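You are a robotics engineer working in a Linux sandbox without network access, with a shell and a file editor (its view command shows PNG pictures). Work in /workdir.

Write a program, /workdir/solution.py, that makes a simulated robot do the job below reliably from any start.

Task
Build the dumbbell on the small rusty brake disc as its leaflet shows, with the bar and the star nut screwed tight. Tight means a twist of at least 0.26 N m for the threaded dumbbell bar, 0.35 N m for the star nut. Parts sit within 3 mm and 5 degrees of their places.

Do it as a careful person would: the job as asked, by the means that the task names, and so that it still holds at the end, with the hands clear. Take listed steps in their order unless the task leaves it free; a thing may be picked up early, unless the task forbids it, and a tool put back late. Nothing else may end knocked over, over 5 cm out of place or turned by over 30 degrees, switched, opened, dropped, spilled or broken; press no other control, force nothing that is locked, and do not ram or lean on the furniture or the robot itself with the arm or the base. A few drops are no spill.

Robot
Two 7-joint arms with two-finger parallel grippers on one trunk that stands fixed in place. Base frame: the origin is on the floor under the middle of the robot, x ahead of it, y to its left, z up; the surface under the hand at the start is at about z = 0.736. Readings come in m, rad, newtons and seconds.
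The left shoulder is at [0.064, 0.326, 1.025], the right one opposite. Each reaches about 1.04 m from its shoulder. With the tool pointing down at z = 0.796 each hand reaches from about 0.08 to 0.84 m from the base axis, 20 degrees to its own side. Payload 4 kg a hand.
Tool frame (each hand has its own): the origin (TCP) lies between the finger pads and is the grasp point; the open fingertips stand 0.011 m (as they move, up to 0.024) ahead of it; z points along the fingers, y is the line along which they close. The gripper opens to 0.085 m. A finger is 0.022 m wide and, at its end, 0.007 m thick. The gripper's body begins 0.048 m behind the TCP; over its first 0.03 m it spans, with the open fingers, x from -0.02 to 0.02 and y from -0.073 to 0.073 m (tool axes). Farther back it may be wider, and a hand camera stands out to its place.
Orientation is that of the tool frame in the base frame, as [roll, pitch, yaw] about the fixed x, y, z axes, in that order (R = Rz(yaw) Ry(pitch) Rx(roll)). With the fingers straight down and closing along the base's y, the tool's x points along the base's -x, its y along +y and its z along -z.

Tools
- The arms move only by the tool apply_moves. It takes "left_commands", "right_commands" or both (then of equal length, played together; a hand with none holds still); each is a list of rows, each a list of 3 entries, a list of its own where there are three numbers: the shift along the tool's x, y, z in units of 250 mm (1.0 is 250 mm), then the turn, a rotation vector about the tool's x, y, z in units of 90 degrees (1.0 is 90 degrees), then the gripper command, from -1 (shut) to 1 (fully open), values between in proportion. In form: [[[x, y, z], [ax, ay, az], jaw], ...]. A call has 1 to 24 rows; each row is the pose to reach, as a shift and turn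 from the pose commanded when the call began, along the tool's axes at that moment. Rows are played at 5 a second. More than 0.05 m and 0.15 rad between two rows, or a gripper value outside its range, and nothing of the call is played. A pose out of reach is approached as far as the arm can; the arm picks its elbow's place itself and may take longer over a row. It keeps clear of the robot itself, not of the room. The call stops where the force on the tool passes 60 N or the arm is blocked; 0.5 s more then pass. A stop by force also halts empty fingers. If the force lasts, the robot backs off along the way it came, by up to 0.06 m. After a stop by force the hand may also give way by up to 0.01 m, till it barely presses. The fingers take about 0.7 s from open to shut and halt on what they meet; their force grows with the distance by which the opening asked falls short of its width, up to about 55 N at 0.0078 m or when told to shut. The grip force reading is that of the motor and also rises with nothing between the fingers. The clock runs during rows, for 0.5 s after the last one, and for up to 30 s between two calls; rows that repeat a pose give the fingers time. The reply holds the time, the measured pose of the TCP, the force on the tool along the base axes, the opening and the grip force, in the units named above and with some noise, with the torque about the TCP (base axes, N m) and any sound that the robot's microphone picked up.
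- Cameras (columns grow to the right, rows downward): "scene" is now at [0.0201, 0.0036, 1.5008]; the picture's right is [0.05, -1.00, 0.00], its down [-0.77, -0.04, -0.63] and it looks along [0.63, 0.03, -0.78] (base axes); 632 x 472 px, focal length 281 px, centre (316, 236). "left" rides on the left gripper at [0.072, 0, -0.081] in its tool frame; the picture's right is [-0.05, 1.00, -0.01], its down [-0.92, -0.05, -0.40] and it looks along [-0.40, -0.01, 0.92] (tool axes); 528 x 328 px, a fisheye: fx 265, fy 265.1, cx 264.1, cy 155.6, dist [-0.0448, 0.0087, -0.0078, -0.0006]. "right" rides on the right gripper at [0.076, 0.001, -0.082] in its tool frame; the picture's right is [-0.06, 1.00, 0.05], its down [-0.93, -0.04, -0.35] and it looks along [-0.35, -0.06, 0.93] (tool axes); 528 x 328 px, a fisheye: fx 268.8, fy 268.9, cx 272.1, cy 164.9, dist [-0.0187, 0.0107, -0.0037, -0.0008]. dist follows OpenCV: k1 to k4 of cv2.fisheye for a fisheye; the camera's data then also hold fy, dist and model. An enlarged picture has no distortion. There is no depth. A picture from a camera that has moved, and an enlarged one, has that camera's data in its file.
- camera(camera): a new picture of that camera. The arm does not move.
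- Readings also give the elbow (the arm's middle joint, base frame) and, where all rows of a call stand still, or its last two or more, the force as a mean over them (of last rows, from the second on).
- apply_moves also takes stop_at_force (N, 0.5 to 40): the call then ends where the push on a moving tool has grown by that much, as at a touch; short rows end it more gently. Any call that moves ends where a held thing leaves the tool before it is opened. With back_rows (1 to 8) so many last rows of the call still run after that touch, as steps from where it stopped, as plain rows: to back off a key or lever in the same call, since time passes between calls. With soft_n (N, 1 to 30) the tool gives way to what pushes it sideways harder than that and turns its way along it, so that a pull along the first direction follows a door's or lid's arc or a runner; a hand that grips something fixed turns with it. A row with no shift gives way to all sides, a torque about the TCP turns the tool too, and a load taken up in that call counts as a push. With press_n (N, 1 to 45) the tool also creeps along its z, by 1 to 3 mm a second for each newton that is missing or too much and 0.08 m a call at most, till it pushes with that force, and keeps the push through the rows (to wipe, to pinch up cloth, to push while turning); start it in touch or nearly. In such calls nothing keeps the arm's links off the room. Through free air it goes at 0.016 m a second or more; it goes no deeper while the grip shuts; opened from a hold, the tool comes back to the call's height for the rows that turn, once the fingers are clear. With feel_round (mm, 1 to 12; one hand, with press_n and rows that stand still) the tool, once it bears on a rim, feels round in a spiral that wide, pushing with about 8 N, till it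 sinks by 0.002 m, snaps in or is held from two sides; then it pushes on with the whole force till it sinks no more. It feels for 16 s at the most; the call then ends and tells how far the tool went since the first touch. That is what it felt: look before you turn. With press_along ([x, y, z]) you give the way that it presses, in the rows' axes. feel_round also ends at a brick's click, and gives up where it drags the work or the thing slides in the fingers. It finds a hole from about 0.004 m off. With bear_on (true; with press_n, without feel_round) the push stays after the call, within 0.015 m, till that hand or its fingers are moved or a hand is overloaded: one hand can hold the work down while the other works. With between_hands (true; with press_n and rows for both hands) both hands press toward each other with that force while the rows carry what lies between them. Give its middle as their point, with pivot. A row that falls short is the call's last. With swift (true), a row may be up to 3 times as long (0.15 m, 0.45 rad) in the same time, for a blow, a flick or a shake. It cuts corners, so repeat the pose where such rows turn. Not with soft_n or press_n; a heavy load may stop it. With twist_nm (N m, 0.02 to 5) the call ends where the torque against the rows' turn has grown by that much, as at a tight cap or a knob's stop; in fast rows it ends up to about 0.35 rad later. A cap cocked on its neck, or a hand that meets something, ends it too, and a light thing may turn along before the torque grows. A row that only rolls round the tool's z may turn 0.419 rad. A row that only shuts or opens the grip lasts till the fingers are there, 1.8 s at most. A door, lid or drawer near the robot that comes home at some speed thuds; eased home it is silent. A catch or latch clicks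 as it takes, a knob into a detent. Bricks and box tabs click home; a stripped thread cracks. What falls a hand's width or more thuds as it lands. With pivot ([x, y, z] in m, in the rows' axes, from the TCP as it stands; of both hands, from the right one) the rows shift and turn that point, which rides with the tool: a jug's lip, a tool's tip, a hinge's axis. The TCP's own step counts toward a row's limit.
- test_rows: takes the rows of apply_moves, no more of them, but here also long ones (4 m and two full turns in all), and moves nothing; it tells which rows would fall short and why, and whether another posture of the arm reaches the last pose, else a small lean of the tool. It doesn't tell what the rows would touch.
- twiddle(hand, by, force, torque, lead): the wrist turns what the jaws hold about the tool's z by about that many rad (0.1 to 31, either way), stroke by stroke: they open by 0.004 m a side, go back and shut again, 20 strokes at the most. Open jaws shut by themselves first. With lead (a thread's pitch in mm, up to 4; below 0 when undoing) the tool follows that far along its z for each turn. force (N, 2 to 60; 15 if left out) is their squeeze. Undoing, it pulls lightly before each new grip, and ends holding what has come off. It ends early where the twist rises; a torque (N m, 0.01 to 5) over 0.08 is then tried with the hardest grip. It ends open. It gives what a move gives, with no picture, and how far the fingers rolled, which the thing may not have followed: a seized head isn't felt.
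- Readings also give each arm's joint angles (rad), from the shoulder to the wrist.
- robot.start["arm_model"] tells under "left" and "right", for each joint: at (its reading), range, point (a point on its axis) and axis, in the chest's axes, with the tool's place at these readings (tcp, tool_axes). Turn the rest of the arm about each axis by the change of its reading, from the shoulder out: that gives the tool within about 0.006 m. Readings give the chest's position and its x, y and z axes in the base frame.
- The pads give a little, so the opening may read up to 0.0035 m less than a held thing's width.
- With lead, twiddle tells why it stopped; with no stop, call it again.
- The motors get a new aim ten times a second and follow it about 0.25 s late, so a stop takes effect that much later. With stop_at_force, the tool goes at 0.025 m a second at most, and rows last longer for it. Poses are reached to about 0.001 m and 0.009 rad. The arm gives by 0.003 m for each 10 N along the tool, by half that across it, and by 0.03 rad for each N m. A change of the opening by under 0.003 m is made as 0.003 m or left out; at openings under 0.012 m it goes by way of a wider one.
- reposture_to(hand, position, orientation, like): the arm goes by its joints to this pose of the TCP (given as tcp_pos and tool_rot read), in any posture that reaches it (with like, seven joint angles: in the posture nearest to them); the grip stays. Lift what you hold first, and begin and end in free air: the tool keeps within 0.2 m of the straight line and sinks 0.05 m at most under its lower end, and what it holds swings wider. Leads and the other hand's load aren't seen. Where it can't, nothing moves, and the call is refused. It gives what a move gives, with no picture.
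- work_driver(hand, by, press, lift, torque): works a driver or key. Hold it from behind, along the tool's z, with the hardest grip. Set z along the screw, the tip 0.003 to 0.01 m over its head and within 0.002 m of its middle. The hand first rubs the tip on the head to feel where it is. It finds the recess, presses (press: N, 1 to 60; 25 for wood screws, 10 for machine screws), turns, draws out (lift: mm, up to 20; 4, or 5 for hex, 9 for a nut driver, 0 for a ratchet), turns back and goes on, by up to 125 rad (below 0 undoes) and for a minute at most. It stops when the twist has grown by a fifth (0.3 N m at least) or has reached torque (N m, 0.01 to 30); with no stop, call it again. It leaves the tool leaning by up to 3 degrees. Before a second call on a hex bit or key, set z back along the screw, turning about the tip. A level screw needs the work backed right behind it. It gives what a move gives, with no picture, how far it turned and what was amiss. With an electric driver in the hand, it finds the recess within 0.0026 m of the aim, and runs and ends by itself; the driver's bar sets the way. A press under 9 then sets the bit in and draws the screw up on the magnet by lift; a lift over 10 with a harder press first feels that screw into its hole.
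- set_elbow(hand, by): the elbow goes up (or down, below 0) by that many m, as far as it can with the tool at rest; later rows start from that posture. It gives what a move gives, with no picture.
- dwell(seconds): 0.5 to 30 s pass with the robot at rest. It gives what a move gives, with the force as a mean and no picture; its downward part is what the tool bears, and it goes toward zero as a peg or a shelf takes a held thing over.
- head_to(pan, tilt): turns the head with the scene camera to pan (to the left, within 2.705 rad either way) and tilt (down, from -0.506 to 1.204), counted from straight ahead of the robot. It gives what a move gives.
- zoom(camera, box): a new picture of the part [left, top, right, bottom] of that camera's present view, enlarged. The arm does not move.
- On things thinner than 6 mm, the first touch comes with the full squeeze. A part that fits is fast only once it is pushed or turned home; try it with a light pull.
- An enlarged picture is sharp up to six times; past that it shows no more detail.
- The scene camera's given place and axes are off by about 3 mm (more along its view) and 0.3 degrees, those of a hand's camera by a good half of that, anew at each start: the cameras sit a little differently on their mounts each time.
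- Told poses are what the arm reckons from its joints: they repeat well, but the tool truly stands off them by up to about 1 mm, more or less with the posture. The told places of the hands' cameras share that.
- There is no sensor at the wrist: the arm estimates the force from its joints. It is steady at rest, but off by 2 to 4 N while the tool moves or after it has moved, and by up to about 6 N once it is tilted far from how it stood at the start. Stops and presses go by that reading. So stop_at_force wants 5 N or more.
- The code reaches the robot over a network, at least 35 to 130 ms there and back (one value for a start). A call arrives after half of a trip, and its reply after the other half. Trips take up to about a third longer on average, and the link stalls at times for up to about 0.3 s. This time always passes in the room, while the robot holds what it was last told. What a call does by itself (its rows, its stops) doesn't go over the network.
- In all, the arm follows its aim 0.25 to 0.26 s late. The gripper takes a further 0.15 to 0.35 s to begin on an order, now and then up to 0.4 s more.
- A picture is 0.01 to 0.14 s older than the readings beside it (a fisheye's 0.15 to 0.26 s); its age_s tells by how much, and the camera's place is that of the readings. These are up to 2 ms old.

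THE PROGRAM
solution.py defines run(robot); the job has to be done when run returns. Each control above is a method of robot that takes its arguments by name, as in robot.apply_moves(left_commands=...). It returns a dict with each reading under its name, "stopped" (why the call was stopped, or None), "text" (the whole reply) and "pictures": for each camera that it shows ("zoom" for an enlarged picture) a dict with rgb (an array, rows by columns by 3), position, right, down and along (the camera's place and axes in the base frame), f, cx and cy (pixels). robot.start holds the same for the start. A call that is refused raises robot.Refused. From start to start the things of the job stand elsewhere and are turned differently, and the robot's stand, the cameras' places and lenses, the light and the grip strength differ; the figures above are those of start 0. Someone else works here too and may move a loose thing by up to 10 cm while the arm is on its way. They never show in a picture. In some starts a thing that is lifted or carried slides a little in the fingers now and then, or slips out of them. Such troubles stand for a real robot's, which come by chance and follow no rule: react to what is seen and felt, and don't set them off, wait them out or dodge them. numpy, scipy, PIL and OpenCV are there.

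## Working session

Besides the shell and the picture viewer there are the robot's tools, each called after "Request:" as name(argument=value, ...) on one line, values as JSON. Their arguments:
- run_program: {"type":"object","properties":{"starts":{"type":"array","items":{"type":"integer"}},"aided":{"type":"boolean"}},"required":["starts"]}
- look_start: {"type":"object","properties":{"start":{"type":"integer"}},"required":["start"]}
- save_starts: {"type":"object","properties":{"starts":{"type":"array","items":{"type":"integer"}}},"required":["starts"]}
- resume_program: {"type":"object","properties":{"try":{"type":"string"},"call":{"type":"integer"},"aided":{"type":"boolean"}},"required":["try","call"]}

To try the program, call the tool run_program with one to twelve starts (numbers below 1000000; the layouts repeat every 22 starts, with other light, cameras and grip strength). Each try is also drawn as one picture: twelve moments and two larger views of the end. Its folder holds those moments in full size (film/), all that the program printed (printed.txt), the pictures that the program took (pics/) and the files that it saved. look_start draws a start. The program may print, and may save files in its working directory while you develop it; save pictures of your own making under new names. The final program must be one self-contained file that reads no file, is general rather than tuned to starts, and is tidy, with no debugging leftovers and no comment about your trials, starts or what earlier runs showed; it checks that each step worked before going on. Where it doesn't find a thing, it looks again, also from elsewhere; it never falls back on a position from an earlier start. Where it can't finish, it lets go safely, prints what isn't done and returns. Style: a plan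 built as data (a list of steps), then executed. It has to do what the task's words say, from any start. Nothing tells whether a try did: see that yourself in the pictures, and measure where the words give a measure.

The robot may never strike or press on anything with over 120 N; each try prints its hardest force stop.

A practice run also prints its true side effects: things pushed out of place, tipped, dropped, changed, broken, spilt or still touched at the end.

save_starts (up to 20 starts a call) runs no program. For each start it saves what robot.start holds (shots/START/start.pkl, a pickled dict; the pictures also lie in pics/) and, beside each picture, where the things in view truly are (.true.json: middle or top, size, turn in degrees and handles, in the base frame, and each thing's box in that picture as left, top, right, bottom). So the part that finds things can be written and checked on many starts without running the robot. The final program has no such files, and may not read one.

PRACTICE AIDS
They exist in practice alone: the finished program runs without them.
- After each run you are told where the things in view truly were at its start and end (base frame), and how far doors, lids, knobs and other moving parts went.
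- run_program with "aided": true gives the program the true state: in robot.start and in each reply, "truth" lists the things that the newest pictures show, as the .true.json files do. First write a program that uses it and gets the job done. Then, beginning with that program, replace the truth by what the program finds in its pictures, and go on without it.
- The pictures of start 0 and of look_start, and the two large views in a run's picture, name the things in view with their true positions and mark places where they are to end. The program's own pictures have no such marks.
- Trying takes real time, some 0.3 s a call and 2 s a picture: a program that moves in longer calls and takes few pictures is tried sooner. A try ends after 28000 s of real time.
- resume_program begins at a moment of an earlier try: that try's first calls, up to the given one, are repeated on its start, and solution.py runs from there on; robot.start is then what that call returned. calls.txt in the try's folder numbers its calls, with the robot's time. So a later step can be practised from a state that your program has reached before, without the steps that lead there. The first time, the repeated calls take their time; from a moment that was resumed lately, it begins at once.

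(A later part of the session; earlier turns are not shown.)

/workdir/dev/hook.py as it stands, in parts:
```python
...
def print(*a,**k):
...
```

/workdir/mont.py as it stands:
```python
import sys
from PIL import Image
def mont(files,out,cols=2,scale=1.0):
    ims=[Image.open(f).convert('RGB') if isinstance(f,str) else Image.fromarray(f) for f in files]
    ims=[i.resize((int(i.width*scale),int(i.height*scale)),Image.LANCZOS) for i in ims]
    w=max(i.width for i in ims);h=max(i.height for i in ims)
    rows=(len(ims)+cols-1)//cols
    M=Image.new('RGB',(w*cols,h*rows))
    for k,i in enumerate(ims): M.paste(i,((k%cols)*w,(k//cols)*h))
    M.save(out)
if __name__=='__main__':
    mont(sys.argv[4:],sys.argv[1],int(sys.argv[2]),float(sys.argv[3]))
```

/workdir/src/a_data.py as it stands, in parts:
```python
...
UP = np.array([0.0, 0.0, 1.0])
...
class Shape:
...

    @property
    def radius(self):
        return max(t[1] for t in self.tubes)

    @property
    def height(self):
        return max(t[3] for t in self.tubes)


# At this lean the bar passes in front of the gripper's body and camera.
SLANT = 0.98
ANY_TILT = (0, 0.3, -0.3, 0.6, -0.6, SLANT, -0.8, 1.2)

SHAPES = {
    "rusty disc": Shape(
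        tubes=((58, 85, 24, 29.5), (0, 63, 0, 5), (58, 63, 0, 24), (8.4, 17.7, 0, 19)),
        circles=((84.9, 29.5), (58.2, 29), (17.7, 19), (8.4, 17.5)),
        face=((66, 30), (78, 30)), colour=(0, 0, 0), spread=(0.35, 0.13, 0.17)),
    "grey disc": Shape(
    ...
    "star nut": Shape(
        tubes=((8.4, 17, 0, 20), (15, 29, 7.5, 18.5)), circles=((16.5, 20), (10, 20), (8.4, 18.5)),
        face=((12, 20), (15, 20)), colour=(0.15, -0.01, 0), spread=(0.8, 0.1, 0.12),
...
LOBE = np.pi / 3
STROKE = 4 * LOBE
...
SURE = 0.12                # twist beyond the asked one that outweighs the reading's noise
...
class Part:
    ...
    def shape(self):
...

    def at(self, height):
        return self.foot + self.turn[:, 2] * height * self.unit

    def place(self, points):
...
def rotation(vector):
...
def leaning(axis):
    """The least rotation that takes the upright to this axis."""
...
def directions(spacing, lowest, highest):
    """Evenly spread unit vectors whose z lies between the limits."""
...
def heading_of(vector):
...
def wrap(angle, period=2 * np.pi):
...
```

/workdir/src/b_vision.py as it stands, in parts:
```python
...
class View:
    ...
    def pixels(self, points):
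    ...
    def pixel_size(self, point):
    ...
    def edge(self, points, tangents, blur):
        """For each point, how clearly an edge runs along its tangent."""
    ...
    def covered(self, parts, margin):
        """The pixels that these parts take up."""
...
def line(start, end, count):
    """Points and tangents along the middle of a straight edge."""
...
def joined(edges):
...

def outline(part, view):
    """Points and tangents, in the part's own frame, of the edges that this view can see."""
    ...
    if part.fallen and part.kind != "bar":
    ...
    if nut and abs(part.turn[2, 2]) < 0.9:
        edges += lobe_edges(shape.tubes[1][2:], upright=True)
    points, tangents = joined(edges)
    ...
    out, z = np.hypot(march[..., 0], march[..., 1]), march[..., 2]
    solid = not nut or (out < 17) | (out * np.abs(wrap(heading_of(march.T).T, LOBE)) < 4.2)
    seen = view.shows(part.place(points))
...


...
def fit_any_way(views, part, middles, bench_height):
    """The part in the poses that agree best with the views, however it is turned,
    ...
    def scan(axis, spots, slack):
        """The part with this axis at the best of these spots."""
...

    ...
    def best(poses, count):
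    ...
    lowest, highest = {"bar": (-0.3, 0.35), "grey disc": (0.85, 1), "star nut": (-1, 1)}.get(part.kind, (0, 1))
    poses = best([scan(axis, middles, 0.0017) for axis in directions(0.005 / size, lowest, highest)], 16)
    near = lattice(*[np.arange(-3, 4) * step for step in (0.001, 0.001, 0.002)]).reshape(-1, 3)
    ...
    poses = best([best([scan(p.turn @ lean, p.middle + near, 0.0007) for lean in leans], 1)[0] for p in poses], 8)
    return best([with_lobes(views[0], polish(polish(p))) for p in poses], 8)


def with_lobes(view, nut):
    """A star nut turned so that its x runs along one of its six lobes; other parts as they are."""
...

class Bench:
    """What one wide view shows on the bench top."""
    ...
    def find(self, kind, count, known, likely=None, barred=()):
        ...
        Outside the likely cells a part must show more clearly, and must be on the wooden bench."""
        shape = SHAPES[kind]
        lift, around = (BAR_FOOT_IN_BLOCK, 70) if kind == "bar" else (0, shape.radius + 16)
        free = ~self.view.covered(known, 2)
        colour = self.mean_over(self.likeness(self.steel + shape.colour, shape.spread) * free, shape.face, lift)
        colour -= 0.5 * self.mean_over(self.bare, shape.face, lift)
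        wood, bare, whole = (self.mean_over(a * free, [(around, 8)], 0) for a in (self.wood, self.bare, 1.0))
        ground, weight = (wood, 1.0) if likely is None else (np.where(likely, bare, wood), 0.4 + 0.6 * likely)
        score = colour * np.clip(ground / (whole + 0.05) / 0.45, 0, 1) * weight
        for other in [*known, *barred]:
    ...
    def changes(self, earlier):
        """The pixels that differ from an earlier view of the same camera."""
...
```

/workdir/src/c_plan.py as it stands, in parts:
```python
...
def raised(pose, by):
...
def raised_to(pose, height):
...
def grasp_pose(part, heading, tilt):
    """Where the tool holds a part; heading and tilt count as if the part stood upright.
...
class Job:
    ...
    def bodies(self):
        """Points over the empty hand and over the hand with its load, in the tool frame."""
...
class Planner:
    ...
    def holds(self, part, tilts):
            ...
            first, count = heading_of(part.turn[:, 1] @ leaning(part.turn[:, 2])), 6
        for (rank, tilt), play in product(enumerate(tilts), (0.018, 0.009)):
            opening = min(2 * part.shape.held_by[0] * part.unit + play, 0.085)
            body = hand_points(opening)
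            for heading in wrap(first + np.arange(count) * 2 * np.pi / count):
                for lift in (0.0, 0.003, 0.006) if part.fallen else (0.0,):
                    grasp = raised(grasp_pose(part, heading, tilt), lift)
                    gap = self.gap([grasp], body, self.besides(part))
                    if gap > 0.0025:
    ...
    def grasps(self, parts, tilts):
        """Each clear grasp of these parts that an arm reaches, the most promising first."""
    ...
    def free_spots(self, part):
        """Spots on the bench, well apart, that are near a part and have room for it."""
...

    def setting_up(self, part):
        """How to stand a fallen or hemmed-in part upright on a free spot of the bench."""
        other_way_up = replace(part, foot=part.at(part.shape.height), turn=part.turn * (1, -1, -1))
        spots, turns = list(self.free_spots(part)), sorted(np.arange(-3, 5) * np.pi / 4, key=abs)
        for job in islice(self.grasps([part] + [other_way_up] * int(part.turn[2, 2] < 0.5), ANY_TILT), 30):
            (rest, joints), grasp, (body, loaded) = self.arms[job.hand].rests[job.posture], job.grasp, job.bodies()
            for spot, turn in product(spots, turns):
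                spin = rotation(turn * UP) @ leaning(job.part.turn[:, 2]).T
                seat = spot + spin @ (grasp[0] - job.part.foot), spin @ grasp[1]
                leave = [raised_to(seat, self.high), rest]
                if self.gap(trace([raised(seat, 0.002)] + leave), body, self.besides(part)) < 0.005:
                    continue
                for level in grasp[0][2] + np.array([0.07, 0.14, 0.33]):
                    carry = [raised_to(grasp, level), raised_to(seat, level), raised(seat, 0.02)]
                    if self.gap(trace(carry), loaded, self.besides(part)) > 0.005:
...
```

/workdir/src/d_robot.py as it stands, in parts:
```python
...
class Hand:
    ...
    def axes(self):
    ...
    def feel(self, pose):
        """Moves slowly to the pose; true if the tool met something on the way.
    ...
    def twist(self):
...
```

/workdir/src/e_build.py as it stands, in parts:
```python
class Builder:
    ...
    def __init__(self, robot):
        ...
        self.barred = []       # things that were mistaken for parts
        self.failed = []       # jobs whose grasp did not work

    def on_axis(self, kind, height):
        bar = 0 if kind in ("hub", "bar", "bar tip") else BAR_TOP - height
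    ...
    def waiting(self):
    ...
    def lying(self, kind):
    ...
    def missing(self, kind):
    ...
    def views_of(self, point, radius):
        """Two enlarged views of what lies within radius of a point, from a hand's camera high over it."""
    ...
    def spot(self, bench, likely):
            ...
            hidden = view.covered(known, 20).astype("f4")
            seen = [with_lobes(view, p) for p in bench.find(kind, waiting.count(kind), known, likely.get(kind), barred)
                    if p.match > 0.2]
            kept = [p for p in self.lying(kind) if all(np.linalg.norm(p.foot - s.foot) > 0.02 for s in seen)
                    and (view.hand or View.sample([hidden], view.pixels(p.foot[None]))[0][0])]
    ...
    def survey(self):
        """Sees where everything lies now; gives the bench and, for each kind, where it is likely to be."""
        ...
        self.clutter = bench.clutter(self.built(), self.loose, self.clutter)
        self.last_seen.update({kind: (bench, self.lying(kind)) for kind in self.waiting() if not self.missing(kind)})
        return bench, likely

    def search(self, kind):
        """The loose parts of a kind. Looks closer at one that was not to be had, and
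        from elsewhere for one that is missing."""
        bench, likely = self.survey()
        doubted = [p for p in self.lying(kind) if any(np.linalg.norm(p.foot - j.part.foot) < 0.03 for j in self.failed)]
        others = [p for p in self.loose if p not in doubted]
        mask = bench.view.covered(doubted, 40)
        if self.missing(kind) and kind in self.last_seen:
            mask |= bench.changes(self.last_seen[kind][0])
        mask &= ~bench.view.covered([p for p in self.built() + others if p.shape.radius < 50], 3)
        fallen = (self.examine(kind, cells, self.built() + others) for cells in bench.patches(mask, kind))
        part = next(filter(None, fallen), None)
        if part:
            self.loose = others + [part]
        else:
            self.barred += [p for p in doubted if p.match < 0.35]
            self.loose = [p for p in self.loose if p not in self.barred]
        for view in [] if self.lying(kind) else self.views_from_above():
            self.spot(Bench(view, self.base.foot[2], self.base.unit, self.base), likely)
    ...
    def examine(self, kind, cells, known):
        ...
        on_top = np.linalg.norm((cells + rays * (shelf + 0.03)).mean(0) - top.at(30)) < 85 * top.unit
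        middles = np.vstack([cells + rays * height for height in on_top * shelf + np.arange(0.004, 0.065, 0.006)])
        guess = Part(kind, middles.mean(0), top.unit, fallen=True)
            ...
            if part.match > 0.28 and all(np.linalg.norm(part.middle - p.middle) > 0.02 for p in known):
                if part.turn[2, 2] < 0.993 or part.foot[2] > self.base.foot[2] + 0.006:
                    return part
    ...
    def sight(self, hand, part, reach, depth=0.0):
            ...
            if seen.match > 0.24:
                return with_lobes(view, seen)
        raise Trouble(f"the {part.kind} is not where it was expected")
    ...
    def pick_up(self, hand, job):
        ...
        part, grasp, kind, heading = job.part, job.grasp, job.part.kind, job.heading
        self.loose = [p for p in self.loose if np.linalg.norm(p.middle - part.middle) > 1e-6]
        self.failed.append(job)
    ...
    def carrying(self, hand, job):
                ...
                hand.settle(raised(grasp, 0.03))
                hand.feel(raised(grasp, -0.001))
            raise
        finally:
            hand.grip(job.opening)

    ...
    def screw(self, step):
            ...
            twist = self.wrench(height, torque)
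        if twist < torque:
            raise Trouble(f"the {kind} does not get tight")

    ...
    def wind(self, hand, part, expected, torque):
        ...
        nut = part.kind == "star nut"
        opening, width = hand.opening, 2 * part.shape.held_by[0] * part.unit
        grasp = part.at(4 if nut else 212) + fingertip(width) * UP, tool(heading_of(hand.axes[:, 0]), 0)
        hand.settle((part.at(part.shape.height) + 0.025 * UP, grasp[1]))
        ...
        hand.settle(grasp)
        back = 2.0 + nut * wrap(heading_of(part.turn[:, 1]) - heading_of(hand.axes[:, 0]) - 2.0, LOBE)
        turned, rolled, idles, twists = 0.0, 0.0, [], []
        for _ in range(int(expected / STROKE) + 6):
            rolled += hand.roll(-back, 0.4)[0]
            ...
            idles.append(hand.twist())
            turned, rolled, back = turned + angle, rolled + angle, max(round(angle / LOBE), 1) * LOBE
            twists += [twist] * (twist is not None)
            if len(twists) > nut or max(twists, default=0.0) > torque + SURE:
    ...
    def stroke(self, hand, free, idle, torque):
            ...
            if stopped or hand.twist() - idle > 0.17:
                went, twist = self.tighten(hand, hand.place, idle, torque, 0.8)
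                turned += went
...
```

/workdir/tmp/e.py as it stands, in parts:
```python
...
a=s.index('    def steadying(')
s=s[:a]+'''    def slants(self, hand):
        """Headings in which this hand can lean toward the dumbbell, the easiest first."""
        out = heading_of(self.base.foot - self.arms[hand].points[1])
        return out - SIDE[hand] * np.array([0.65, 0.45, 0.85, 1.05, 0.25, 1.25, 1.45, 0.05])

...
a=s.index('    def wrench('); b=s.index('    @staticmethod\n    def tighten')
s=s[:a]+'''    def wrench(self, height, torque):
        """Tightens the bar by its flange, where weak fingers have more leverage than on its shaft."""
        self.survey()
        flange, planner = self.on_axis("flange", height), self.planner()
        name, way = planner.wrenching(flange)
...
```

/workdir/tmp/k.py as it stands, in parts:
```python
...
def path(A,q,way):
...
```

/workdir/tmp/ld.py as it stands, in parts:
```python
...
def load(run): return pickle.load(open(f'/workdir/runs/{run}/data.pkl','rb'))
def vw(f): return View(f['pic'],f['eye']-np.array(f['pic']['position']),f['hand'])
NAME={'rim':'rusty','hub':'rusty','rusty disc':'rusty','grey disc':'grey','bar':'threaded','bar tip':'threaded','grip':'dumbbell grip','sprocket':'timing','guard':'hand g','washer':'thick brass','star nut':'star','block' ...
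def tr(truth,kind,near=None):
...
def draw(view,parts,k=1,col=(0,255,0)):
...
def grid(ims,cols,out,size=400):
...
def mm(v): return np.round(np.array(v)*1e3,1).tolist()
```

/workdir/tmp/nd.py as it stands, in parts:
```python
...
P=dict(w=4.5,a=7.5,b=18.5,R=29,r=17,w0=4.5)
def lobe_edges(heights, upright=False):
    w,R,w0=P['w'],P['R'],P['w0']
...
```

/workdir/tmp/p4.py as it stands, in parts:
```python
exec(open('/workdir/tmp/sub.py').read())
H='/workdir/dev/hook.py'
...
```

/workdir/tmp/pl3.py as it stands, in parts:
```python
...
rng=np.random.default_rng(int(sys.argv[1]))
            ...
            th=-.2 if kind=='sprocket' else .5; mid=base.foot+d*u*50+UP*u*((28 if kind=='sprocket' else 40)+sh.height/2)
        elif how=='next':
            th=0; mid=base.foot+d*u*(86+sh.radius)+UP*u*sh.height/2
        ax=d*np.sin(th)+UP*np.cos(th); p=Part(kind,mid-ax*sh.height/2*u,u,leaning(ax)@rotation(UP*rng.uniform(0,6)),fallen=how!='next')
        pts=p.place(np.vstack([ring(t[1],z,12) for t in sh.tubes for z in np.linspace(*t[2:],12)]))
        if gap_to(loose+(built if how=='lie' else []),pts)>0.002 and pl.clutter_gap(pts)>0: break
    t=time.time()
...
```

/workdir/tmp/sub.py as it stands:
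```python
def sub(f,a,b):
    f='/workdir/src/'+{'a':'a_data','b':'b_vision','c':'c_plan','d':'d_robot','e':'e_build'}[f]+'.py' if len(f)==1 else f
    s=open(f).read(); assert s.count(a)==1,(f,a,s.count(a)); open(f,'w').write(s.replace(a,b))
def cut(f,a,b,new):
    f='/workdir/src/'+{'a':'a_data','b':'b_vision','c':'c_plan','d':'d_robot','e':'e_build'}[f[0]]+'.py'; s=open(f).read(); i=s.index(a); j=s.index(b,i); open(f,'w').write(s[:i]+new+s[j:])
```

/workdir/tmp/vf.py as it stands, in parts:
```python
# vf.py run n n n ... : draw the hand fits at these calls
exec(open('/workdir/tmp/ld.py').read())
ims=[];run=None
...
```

```bash
cd /workdir && cat > tmp/fl.py <<'EOF'
exec(open('/workdir/tmp/ld.py').read())
import os
if not os.path.exists('tmp/nuts.pkl'):
    N=[]
    for r in sorted(glob.glob('/workdir/runs/0*/data.pkl')):
        run=r.split('/')[-2]
        if int(run[:3])<16: continue
        try: F=load(run)['fits']
        except Exception as e: continue
        N+=[(run,f) for f in F if f['res']['kind']=='star nut' and f['res']['match']>0.3]
    pickle.dump(N,open('tmp/nuts.pkl','wb'))
N=pickle.load(open('tmp/nuts.pkl','rb'))
def sc(view,nut,w,R,z,bl):
    sides = [((18, w, z), (R, w, z)), ((18, -w, z), (R, -w, z)), ((R, -w, z), (R, w, z))]
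    points, tangents = joined([line(a, b, 6) for a, b in sides])
    blur = round(max(1.0, bl / view.pixel_size(nut.foot)), 1)
    angles = np.radians(np.arange(360))
    turns = (nut.turn @ rotation(angles[:, None] * UP)).transpose(0, 2, 1)
    s= view.edge(nut.foot + nut.unit * points @ turns, tangents @ turns, blur).mean(-1).reshape(6,60).mean(0)
    return s
np.set_printoptions(linewidth=200,precision=2,suppress=True)
seen=set()
for run,f in N:
    nut=Part(**f['res']); v=vw(f); t=tr(f['truth'],'star nut')[1]
    if f['who']!='sight' or nut.foot[2]>0.8 or (run,t['tilt']) in seen: continue
    seen.add((run,t['tilt']))
    print(run,f['n'],t['tilt'],*[(100*np.array([sc(v,nut,w,R,z,.0005).max() for z in range(2,23,2)])).astype(int) for w,R in((4,29),(3,27.8))])
EOF
python tmp/fl.py; python tmp/vf.py 019_start5 337 020_start8 476 >/dev/null 2>&1; cat tmp/vf.py
```

```text
016_start0 323 0 [13 16 15 17 20 25 26 41 54 41 29] [13 15 16 16 18 20 30 37 52 60 44]
018_start4 408 0 [13 15 19 20 24 28 28 45 51 33 23] [15 20 21 23 21 22 29 42 50 46 34]
019_start1 413 0 [13 14 16 21 23 24 28 43 46 37 25] [15 19 19 19 22 24 28 37 51 50 40]
019_start10 412 0 [12 14 15 18 18 21 23 32 40 32 27] [12 13 15 17 16 22 27 31 51 55 35]
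019_start11 427 0 [15 16 16 16 22 24 25 37 43 36 27] [17 21 22 22 21 23 26 32 49 52 40]
019_start2 369 0 [14 15 20 22 23 23 26 46 49 36 26] [15 17 18 19 23 24 28 40 54 48 34]
019_start5 317 0 [12 17 19 21 23 27 26 37 46 34 28] [15 19 24 19 25 27 30 40 47 48 39]
019_start5 337 180 [24 22 27 28 43 45 38 29 20 16 16] [22 23 25 31 36 48 48 36 23 21 17]
019_start6 366 0 [12 17 19 17 21 23 25 37 46 36 26] [11 17 20 19 22 25 29 38 48 45 34]
019_start8 370 0 [13 14 14 22 24 24 27 38 45 33 27] [12 19 21 21 21 25 29 36 47 48 39]
019_start9 327 0 [13 15 15 17 23 24 26 38 46 32 26] [15 18 17 23 23 23 25 40 53 51 36]
020_start10 386 0 [11 13 16 17 20 21 25 35 43 34 28] [12 12 16 19 19 27 30 33 53 57 40]
020_start23 340 0 [13 16 19 19 22 24 29 44 47 37 25] [13 18 20 21 23 23 28 44 52 50 41]
020_start25 333 0 [14 15 17 18 23 25 27 42 43 32 23] [14 18 21 22 24 23 30 43 50 47 37]
020_start27 385 0 [13 15 20 20 25 26 26 37 44 36 27] [13 16 22 19 24 26 31 40 47 48 41]
020_start28 374 0 [17 17 17 21 23 27 28 42 47 38 29] [13 19 21 22 23 22 31 41 56 51 41]
020_start33 356 0 [42 44 43 44 50 50 55 53 47 40 34] [27 28 31 38 44 48 50 50 56 56 49]
020_start8 401 0 [13 17 17 21 25 26 30 43 46 34 26] [13 20 22 20 23 26 31 39 50 49 40]
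020_start8 476 180 [20 26 29 28 35 43 34 29 21 17 18] [22 23 22 26 37 48 50 39 25 23 18]
021_start2 586 0 [13 18 19 22 21 26 30 49 50 37 26] [16 17 18 20 25 26 33 44 55 49 37]
021_start45 504 0 [13 14 19 18 21 23 26 41 47 35 26] [12 15 18 21 20 23 27 40 49 48 39]
021_start49 520 0 [13 15 19 19 22 26 27 37 46 37 28] [13 17 21 19 26 25 29 39 47 49 39]
021_start8 786 0 [13 17 18 21 25 27 30 43 46 34 25] [14 19 22 20 23 27 32 39 51 50 40]
# vf.py run n n n ... : draw the hand fits at these calls
exec(open('/workdir/tmp/ld.py').read())
ims=[];run=None
for a in sys.argv[1:]:
    if '_' in a: F=load(a)['fits']; continue
    f=[f for f in F if f['n']==int(a)][-1]
    ims.append(np.clip(draw(vw(f),[Part(**f['res'])])*1.6,0,255).astype('u1'))
grid(ims,min(4,len(ims)),'/workdir/tmp/a.png',380)
```

```bash
cd /workdir
python - <<'EOF'
exec(open('/workdir/tmp/ld.py').read())
ims=[]
for r,n in (('021_start47',244),('021_start50',267)):
    D=load(r); f=[f for f in D['any'] if f['n']==n][-1]; p=Part(**f['res'])
    ims+=[draw(vw(f['views'][0]),[p])]
    v=vw([v for v in D['views'] if v['hand'] is None][-1]); c=v.pixels(p.middle).astype(int)
    ims+=[draw(v,[])[max(0,c[1]-200):c[1]+200,c[0]-200:c[0]+200]]
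grid([np.clip(i*1.4,0,255).astype('u1') for i in ims],4,'tmp/a.png',390)
EOF
```

```text
(no output)
```

View /workdir/tmp/a.png

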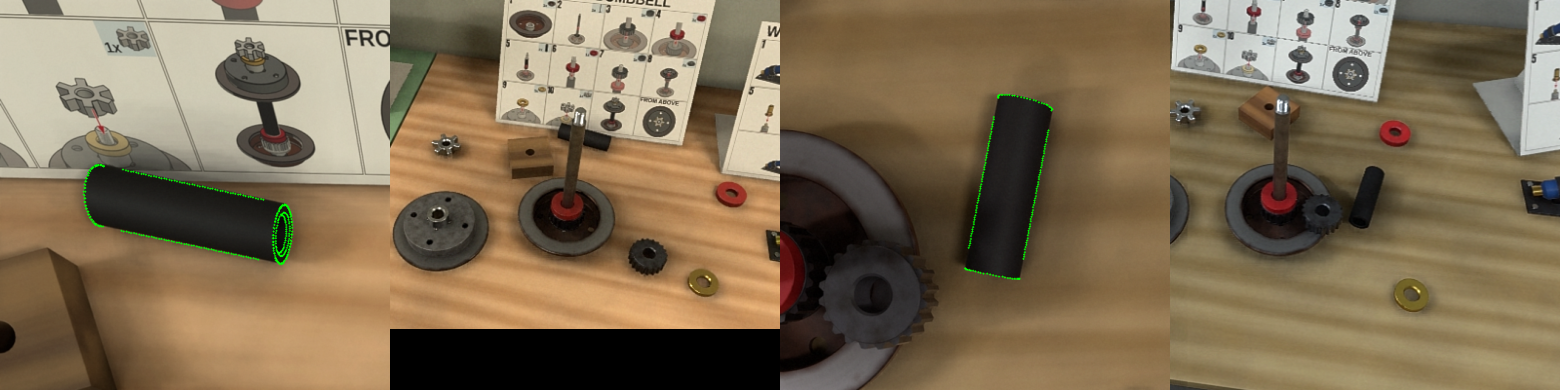

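```bash
cd /workdir && cat > tmp/ed.py <<'EOF'
exec(open('/workdir/tmp/sub.py').read())
# --- nut model
sub('a','(8.4, 17, 0, 20), (15, 29, 7.5, 18.5)','(8.4, 16.3, 0, 20), (15, 29, 6, 20)')
sub('a','''    def at(self, height):
        return self.foot''','''    @property
    def flipped(self):
        return replace(self, foot=self.at(self.shape.height), turn=self.turn * (1, -1, -1))

    def near(self, others, distance):
        return any(np.linalg.norm(self.middle - other.middle) < distance for other in others)

    def at(self, height):
        return self.foot''')
cut('b','def lobe_edges(','def outline(','''def lobe_edges(*heights):
    """Ridges of the star nut's six rounded lobes, at these heights and between them."""
    root, end, side = 17.5, 27.8, 3.1
    ends = [((root, y, z), (end, y, z)) for z in heights for y in (side, -side)]
    ends += [((end, -side, z), (end, side, z)) for z in heights]
    ends += [((end, y, a), (end, y, b)) for a, b in zip(heights, heights[1:]) for y in (side, -side)]
    return [line(turn @ a, turn @ b, 5) for turn in rotation(np.arange(6)[:, None] * LOBE * UP) for a, b in ends]


''')
sub('b','lobe_edges(shape.tubes[1][2:], upright=True)','lobe_edges(7.5, 18)')
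sub('b','solid = not nut or (out < 17) | (out * np.abs(wrap(heading_of(march.T).T, LOBE)) < 4.2)',
 'solid = not nut or (out < 16) | (out < 27) & (abs(z - 12.8) < 4.7) & (abs(wrap(heading_of(march.T).T, LOBE)) < 0.12)')
cut('b','def with_lobes(','class Bench','''def with_lobes(views, nut):
    """A star nut turned so that its x runs along one of its six lobes; other parts as they are.
    The lobes are flush with its top, which tells whether a fallen nut is upside down."""
    if nut.kind != "star nut" or abs(nut.turn[2, 2]) < 0.9:
        return nut
    ridges = {True: joined(lobe_edges(19)), False: joined(lobe_edges(7))}

    def merit(trial):
        points, tangents = ridges[trial.turn[2, 2] > 0]
        return sum(view.edge(trial.place(points), tangents @ trial.turn.T,
                             round(max(1.0, 0.0005 / view.pixel_size(nut.foot)), 1)).mean() for view in views)

    return max((replace(way, turn=way.turn @ rotation(angle * UP)) for way in [nut] + [nut.flipped] * nut.fallen
                for angle in np.radians(np.arange(60))), key=merit)


''')
sub('b','with_lobes(views[0], polish','with_lobes(views, polish')
sub('e','with_lobes(view, p) for','with_lobes([view], p) for')
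sub('e','with_lobes(view, seen)','with_lobes([view], seen)')
sub('b','''    poses = best([scan(axis, middles, 0.0017) for axis in directions(0.005 / size, lowest, highest)], 16)''',
'''    poses = best([scan(axis, middles, 0.0017) for axis in [UP, *directions(0.005 / size, lowest, highest)]], 16)''')
# --- planner
sub('c','''        for (rank, tilt), play in product(enumerate(tilts), (0.018, 0.009)):
''','''        alongs = (0.0, 0.032) if part.fallen and part.kind == "grip" else (0.0,)
        for (rank, tilt), play, along in product(enumerate(tilts), (0.018, 0.009), alongs):
''')
sub('c','''                for lift in (0.0, 0.003, 0.006) if part.fallen else (0.0,):
                    grasp = raised(grasp_pose(part, heading, tilt), lift)
''','''                place, axes = grasp_pose(part, heading, tilt)
                for lift in (0.0, 0.003, 0.006) if part.fallen else (0.0,):
                    grasp = place + along * part.turn[:, 2] + lift * UP, axes
''')
cut('c','    def setting_up(self, part):','                leave = [raised_to(seat','''    def setting_up(self, part):
        """How to stand a fallen or hemmed-in part upright on a free spot of the bench.
        A star nut that is upside down is set on its edge, leaning so that it tips over."""
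        nut = part.kind == "star nut"
        tips = (TIP_OVER, -TIP_OVER) if nut and part.turn[2, 2] < -0.3 else (0.0,)
        ways_up = [part.flipped] if any(tips) else [part] + [part.flipped] * int(part.turn[2, 2] < 0.5 and not nut)
        stand = (part.shape.radius if any(tips) else part.shape.height / 2) * part.unit * UP
        spots, turns = list(self.free_spots(part)), sorted(np.arange(-3, 5) * np.pi / 4, key=abs)
        for job in islice(self.grasps(ways_up, TIPPING_TILTS if any(tips) else ANY_TILT), 30):
            (rest, joints), grasp, (body, loaded) = self.arms[job.hand].rests[job.posture], job.grasp, job.bodies()
            for spot, turn, tip in product(spots, turns, tips):
                spin = rotation(turn * UP) @ leaning(job.part.turn[:, 2]).T @ rotation(tip * grasp[1][:, 1])
                seat = spot + stand + spin @ (grasp[0] - part.middle), spin @ grasp[1]
''')
sub('a','''ANY_TILT = (0, 0.3, -0.3, 0.6, -0.6, SLANT, -0.8, 1.2)
''','''ANY_TILT = (0, 0.3, -0.3, 0.6, -0.6, SLANT, -0.8, 1.2)
TIPPING_TILTS = (-0.6, -0.7, 1.05, 1.12)
TIP_OVER = 1.83
''')
# --- builder
sub('e','''        self.failed = []       # jobs whose grasp did not work
''','''        self.failed = []       # jobs whose grasp did not work
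        self.dropped = {}      # for each kind of which one part has fallen, the others
''')
sub('e','''        self.last_seen.update({kind: (bench, self.lying(kind)) for kind in self.waiting() if not self.missing(kind)})
''','''        self.last_seen.update({kind: (bench, self.lying(kind)) for kind in self.waiting()
                               if not (self.missing(kind) or kind in self.dropped)})
''')
cut('e','    def search(self, kind):','        mask &= ~bench','''    def search(self, kind):
        """The loose parts of a kind. Looks closer at one that has fallen or was not
        to be had, and from elsewhere for one that is missing."""
        bench, likely = self.survey()
        doubted = [p for p in self.lying(kind) if p.near([job.part for job in self.failed], 0.03)
                   or not p.near(self.dropped.get(kind, [p]), 0.01)]
        others = [p for p in self.loose if p not in doubted]
        mask = bench.view.covered(doubted, 40)
        if (doubted or self.missing(kind)) and kind in self.last_seen:
            mask |= bench.changes(self.last_seen[kind][0])
''')
sub('e','''            self.loose = others + [part]
        else:''','''            self.loose = others + [part]
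            self.dropped[kind] = self.lying(kind)[:-1]
            if not part.fallen:
                del self.dropped[kind]
        else:''')
cut('e','        middles = np.vstack([cells + rays','                if part.turn[2, 2] < 0.993','''        shape = SHAPES[kind]
        heights = on_top * shelf + np.append(np.arange(0.004, 0.065, 0.006), shape.height / 2 * top.unit)
        middles = np.vstack([cells + rays * height for height in heights])
        guess = Part(kind, middles.mean(0), top.unit, fallen=True)
        radius = 0.5 * np.ptp(middles, axis=0).max() + (shape.radius + 0.15 * shape.height) * top.unit
        for part in fit_any_way(self.views_of(guess.foot, radius), guess, middles, self.base.foot[2]):
            if part.match > 0.24 and not part.near(known, 0.02):
''')
sub('e','''                hand.feel(raised(grasp, -0.001))
            raise
''','''                hand.feel(raised(grasp, -0.001))
            self.dropped[part.kind] = self.lying(part.kind)
            raise
''')
sub('e','''self.loose = [p for p in self.loose if np.linalg.norm(p.middle - part.middle) > 1e-6]''','''self.loose = [p for p in self.loose if not p.near([part], 1e-6)]''')
sub('e','''if all(np.linalg.norm(p.foot - s.foot) > 0.02 for s in seen)''','''if not p.near(seen, 0.02)''')
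# --- winding
sub('e','''        if twist < torque:
''','''        if twist < torque + SURE:
''')
sub('e','''        turned, rolled, idles, twists = 0.0, 0.0, [], []
''','''        turned, rolled, twists = 0.0, 0.0, []
''')
sub('e','''        opening, width = hand.opening, 2 * part.shape.held_by[0] * part.unit
''','''        opening, width, idles = hand.opening, 2 * part.shape.held_by[0] * part.unit, [hand.twist()]
''')
sub('e','''            turned, rolled, back = turned + angle, rolled + angle, max(round(angle / LOBE), 1) * LOBE
''','''            turned, rolled = turned + angle, rolled + angle
            back = max(round((rolled + 2.2) / LOBE), 1) * LOBE
''')
sub('e','''back = 2.0 + nut * wrap(heading_of(part.turn[:, 1]) - heading_of(hand.axes[:, 0]) - 2.0, LOBE)''','''back = 2.2 + nut * wrap(heading_of(part.turn[:, 1]) - heading_of(hand.axes[:, 0]) - 2.2, LOBE)''')
sub('e','idle, torque, 0.8)','idle, torque, min(0.8, STROKE + 0.5 - turned))')
EOF
python tmp/ed.py; python tmp/ta.py 021_start45 533 570 620; grep -h "mv" runs/02*/log.txt | grep twist_nm | sed 's/.* mv \(.\).*, \([-0-9.]*\)\] .*/\1 \2/' | sort -k1,1 -k2,2n | uniq -c | awk '$3<-2.0 || $3>1.8' | tr '\n' ';'; for r in runs/021*; do grep -B1 -h twist_nm $r/log.txt | grep " mv " | sed 's/.* mv \(.\).*, \([-0-9.]*\)\] .*/\1 \2/' | sort -k2,2n | tail -1; done | tr '\n' ' '
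```

```text
021_start45 533 star nut 7s err [2.1, -0.0, 0.3] tilt 89 90 [(0.27, 2, 88), (0.24, 2, 84), (0.24, 4, 86), (0.22, 5, 91)]
021_start45 570 star nut 7s err [2.1, 0.2, 0.1] tilt 88 90 [(0.26, 2, 88), (0.24, 2, 85), (0.24, 4, 86), (0.22, 4, 86)]
021_start45 620 star nut 6s err [2.3, -0.4, 1.0] tilt 89 90 [(0.27, 2, 89), (0.26, 2, 88), (0.24, 4, 87), (0.23, 3, 83)]
      5 l 1.9;      3 l 2.0;      2 l 2.1;      7 l 2.2;      6 l 2.3;      2 l 2.4;      2 l 2.5;      1 l 2.7;  35167 r -3.1;      1 r -2.3;      1 r -2.2;l 1.9 l 2.3 r 1.7 l 2.4 l 1.8 l 2.3 l 2.3 r 1.6 l 2.7 
```

```bash
cd /workdir && sed -i 's/back = 2.2 + nut \* wrap(heading_of(part.turn\[:, 1\]) - heading_of(hand.axes\[:, 0\]) - 2.2, LOBE)/back = 2.0 + nut * wrap(heading_of(part.turn[:, 1]) - heading_of(hand.axes[:, 0]) - 2.0, LOBE)/; s/rolled + 2.2/rolled + 2.0/' src/e_build.py && cat > tmp/fp.py <<'EOF'
exec(open('/workdir/tmp/ld.py').read())
for run,n,kinds in (('021_start22',227,['star nut','sprocket','grip']),('021_start22',99,['star nut','washer']),('021_start47',244,['star nut','sprocket','guard']),('021_start26',331,['star nut','guard']),('021_start49',466,['star nut','guard']),('021_start22',92,['bar'])):
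    D=load(run); f=[f for f in D['any'] if f['n']==n][-1]; z0=D['views'][-1]['base']['foot'][2]; M=f['middles']
    for k in kinds:
        if k=='bar':
            eye=D['views'][0]['eye']; c=M[M[:,2]<M[:,2].min()+1e-4]; M=np.vstack([M,c+(eye-c)/(eye-c)[:,2:]*(.1305*f['part']['unit']*1e3-.004)])
        p=fit_any_way([vw(v) for v in f['views']],replace(Part(**f['part']),kind=k),M,z0)[0]
        print(run,n,k,round(p.match,2),int(np.degrees(np.arccos(p.turn[2,2]))),mm(p.foot-z0*UP),tr(f['truth'],k)[0] if k=='bar' else '',flush=True)
EOF
python tmp/fp.py > tmp/fp.txt 2>&1 &
cd /workdir; python - <<'EOF'
s=open('tmp/pl3.py').read()
s=s.replace("        elif how=='next':","        elif how=='flip':\n            th=np.pi-.01; mid=np.array([rng.uniform(.4,.75),rng.uniform(-.3,.38),base.foot[2]+u*10])\n        elif how=='next':")
open('tmp/pl3.py','w').write(s)
EOF
python tmp/pl3.py 1 "star nut:flip" "star nut:lie" grip:lie; wait; cat tmp/fp.txt
```

```text
    star nut:flip [0.5  0.03] reach 0 fetch 0 track 0 [] clgap 0.06 block 0.23
    star nut:flip [0.59 0.01] reach 0 fetch 0 track 0 [] clgap 0.06 block 0.16
    star nut:flip [0.58 0.05] reach 0 fetch 0 track 0 [] clgap 0.06 block 0.2
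star nut:flip ru1.05 | lu-0.7 | lu-0.6 | ru1.05 | ru-0.7 | FAIL[0.5  0.03]a1.6h0 | FAIL[0.59 0.01]a-2.9h0 | ls1.05 | FAIL[0.58 0.05]a2.1h0 | ru-0.7
    star nut:lie [0.4  0.12] reach 0 fetch 0 track 0 [] clgap 0.06 block 0.29
    star nut:lie [ 0.51 -0.16] reach 0 fetch 0 track 0 [] clgap 0.06 block 0.36
    star nut:lie [ 0.77 -0.2 ] reach 0 fetch 0 track 0 [] clgap 0.06 block 0.29
    star nut:lie [0.75 0.24] reach 2 fetch 2 track 2 [0, 1] clgap 0.024 block 0.19
    star nut:lie [0.52 0.15] reach 0 fetch 0 track 0 [] clgap 0.06 block 0.29
star nut:lie lu-0.8 | FAIL[0.4  0.12]a-1.4h0 | FAIL[ 0.51 -0.16]a2.1h0 | FAIL[ 0.77 -0.2 ]a1.9h3 | FAIL[0.75 0.24]a1.1h2 | lu0.98 | lu-0.8 | FAIL[0.52 0.15]a-0.8h0 | ru0.98 | lu0.98
grip:lie ru0.98 | ru0.98 | lu-0.8 | ru1.2 | lu0.98 | lu0.98 | ru0.98 | lu-0.8 | lu1.2 | ru1.2
021_start22 227 star nut 0.36 11 [535.6, 76.3, 52.9] 
021_start22 227 sprocket 0.24 35 [537.8, 89.0, 54.7] 
021_start22 227 grip 0.25 11 [543.4, 64.0, 1.9] 
021_start22 99 star nut 0.25 159 [761.5, 301.1, 62.9] 
021_start22 99 washer 0.22 70 [783.2, 286.9, 19.1] 
021_start47 244 star nut 0.33 66 [809.2, -5.7, 18.8] 
021_start47 244 sprocket 0.42 65 [788.4, -0.7, 19.2] 
021_start47 244 guard 0.43 65 [802.4, -16.6, 18.6] 
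021_start26 331 star nut 0.25 154 [471.8, -2.5, 34.7] 
021_start26 331 guard 0.37 36 [478.4, -0.6, 24.4] 
021_start49 466 star nut 0.31 166 [527.9, -23.4, 224.4] 
021_start49 466 guard 0.48 10 [526.5, -20.4, 214.9] 
021_start22 92 bar 0.19 88 [753.2, 348.5, 23.1] [0.71  0.247 0.736]
```

```bash
cd /workdir; sed -i "s/leaning(ax)@rotation(UP\*rng.uniform(0,6))/leaning(ax)@rotation(UP*(heading_of(ax)+np.pi\/2))/; s/built if how=='lie'/built if how in('lie','flip')/" tmp/pl3.py
python tmp/pl3.py 1 "star nut:flip" "star nut:lie" "star nut:flip" "star nut:lie" > tmp/o.txt &
cd /workdir; python - <<'EOF'
exec(open('/workdir/tmp/ld.py').read())
D=load('021_start22'); f=[f for f in D['any'] if f['n']==92][-1]; z0=D['views'][-1]['base']['foot'][2]; M=f['middles']; u=f['part']['unit']
p=Part('bar',tr(f['truth'],'bar')[0],u,fallen=True)
eye=D['views'][0]['eye']; c=M[M[:,2]<M[:,2].min()+1e-4]; M2=c+(eye-c)/(eye-c)[:,2:]*(130.5*u-.004)
print(np.linalg.norm(M2-p.middle,axis=1).min())
V=[vw(v) for v in f['views']]
for v in V:
    a,b=outline(p,v); print(len(a),v.edge(p.place(a),b,1.3).mean())
hv=vw([v for v in D['views'] if v['hand'] is None][-1]); c=hv.pixels(p.middle).astype(int)
grid([draw(v,[p]) for v in V]+[draw(hv,[p])[c[1]-130:c[1]+130,c[0]-130:c[0]+130]],3,'tmp/a.png',380)
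EOF
wait; cat tmp/o.txt
```

```text
0.063815305465061
291 0.43448664047831237
291 0.3765583677677584
    star nut:flip [0.66 0.07] reach 0 fetch 0 track 0 [] clgap 0.06 block 0.16
    star nut:flip [ 0.45 -0.03] reach 0 fetch 0 track 0 [] clgap 0.06 block 0.29
star nut:flip ru1.05 | FAIL[0.66 0.07]a-3.0h0 | ru1.05 | FAIL[ 0.45 -0.03]a-0.3h0 | lu-0.7 | lu-0.7 | lu-0.7 | lu-0.7 | lu1.05 | lu-0.7
    star nut:lie [0.59 0.19] reach 0 fetch 0 track 0 [] clgap 0.06 block 0.09
    star nut:lie [0.4  0.12] reach 0 fetch 0 track 0 [] clgap 0.06 block 0.34
    star nut:lie [ 0.72 -0.12] reach 0 fetch 0 track 0 [] clgap 0.06 block 0.3
    star nut:lie [0.64 0.22] reach 4 fetch 4 track 2 [0, 1] clgap 0.06 block 0.13
    star nut:lie [ 0.69 -0.16] reach 4 fetch 4 track 4 [0, 1, 2] clgap 0.06 block 0.28
star nut:lie lu0.98 | FAIL[0.59 0.19]a0.1h0 | lu-0.6 | lu0.98 | FAIL[0.4  0.12]a-1.4h0 | FAIL[ 0.72 -0.12]a1.4h0 | FAIL[0.64 0.22]a-1.8h2 | ru-0.8 | lu-0.8 | FAIL[ 0.69 -0.16]a-1.6h6
    star nut:flip [ 0.59 -0.17] reach 0 fetch 0 track 0 [] clgap 0.06 block 0.28
    star nut:flip [0.63 0.01] reach 0 fetch 0 track 0 [] clgap 0.06 block 0.13
    star nut:flip [ 0.47 -0.11] reach 0 fetch 0 track 0 [] clgap 0.06 block 0.36
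star nut:flip lu-0.7 | ru-0.7 | lu-0.7 | FAIL[ 0.59 -0.17]a-1.0h0 | rs1.05 | lu-0.7 | FAIL[0.63 0.01]a-0.5h0 | lu-0.7 | ru-0.7 | FAIL[ 0.47 -0.11]a-2.5h0
    star nut:lie [ 0.7  -0.11] reach 0 fetch 0 track 0 [] clgap 0.06 block 0.17
    star nut:lie [ 0.6 -0.2] reach 0 fetch 0 track 0 [] clgap 0.06 block 0.39
    star nut:lie [ 0.55 -0.11] reach 0 fetch 0 track 0 [] clgap 0.06 block 0.27
    star nut:lie [0.45 0.18] reach 2 fetch 2 track 2 [0, 1] clgap 0.06 block 0.37
    star nut:lie [0.55 0.33] reach 8 fetch 8 track 8 [0, 1, 2] clgap 0.06 block 0.31
star nut:lie lu-0.8 | lu-0.8 | ru0.98 | ru0.98 | FAIL[ 0.7  -0.11]a0.0h0 | FAIL[ 0.6 -0.2]a1.7h0 | FAIL[ 0.55 -0.11]a2.9h0 | FAIL[0.45 0.18]a2.2h8 | ru-0.8 | FAIL[0.55 0.33]a2.1h8Traceback (most recent call last):
  File "<stdin>", line 10, in <module>
  File "<string>", line 20, in grid
cv2.error: OpenCV(4.12.0) /io/opencv/modules/imgproc/src/resize.cpp:4208: error: (-215:Assertion failed) !ssize.empty() in function 'resize'
```

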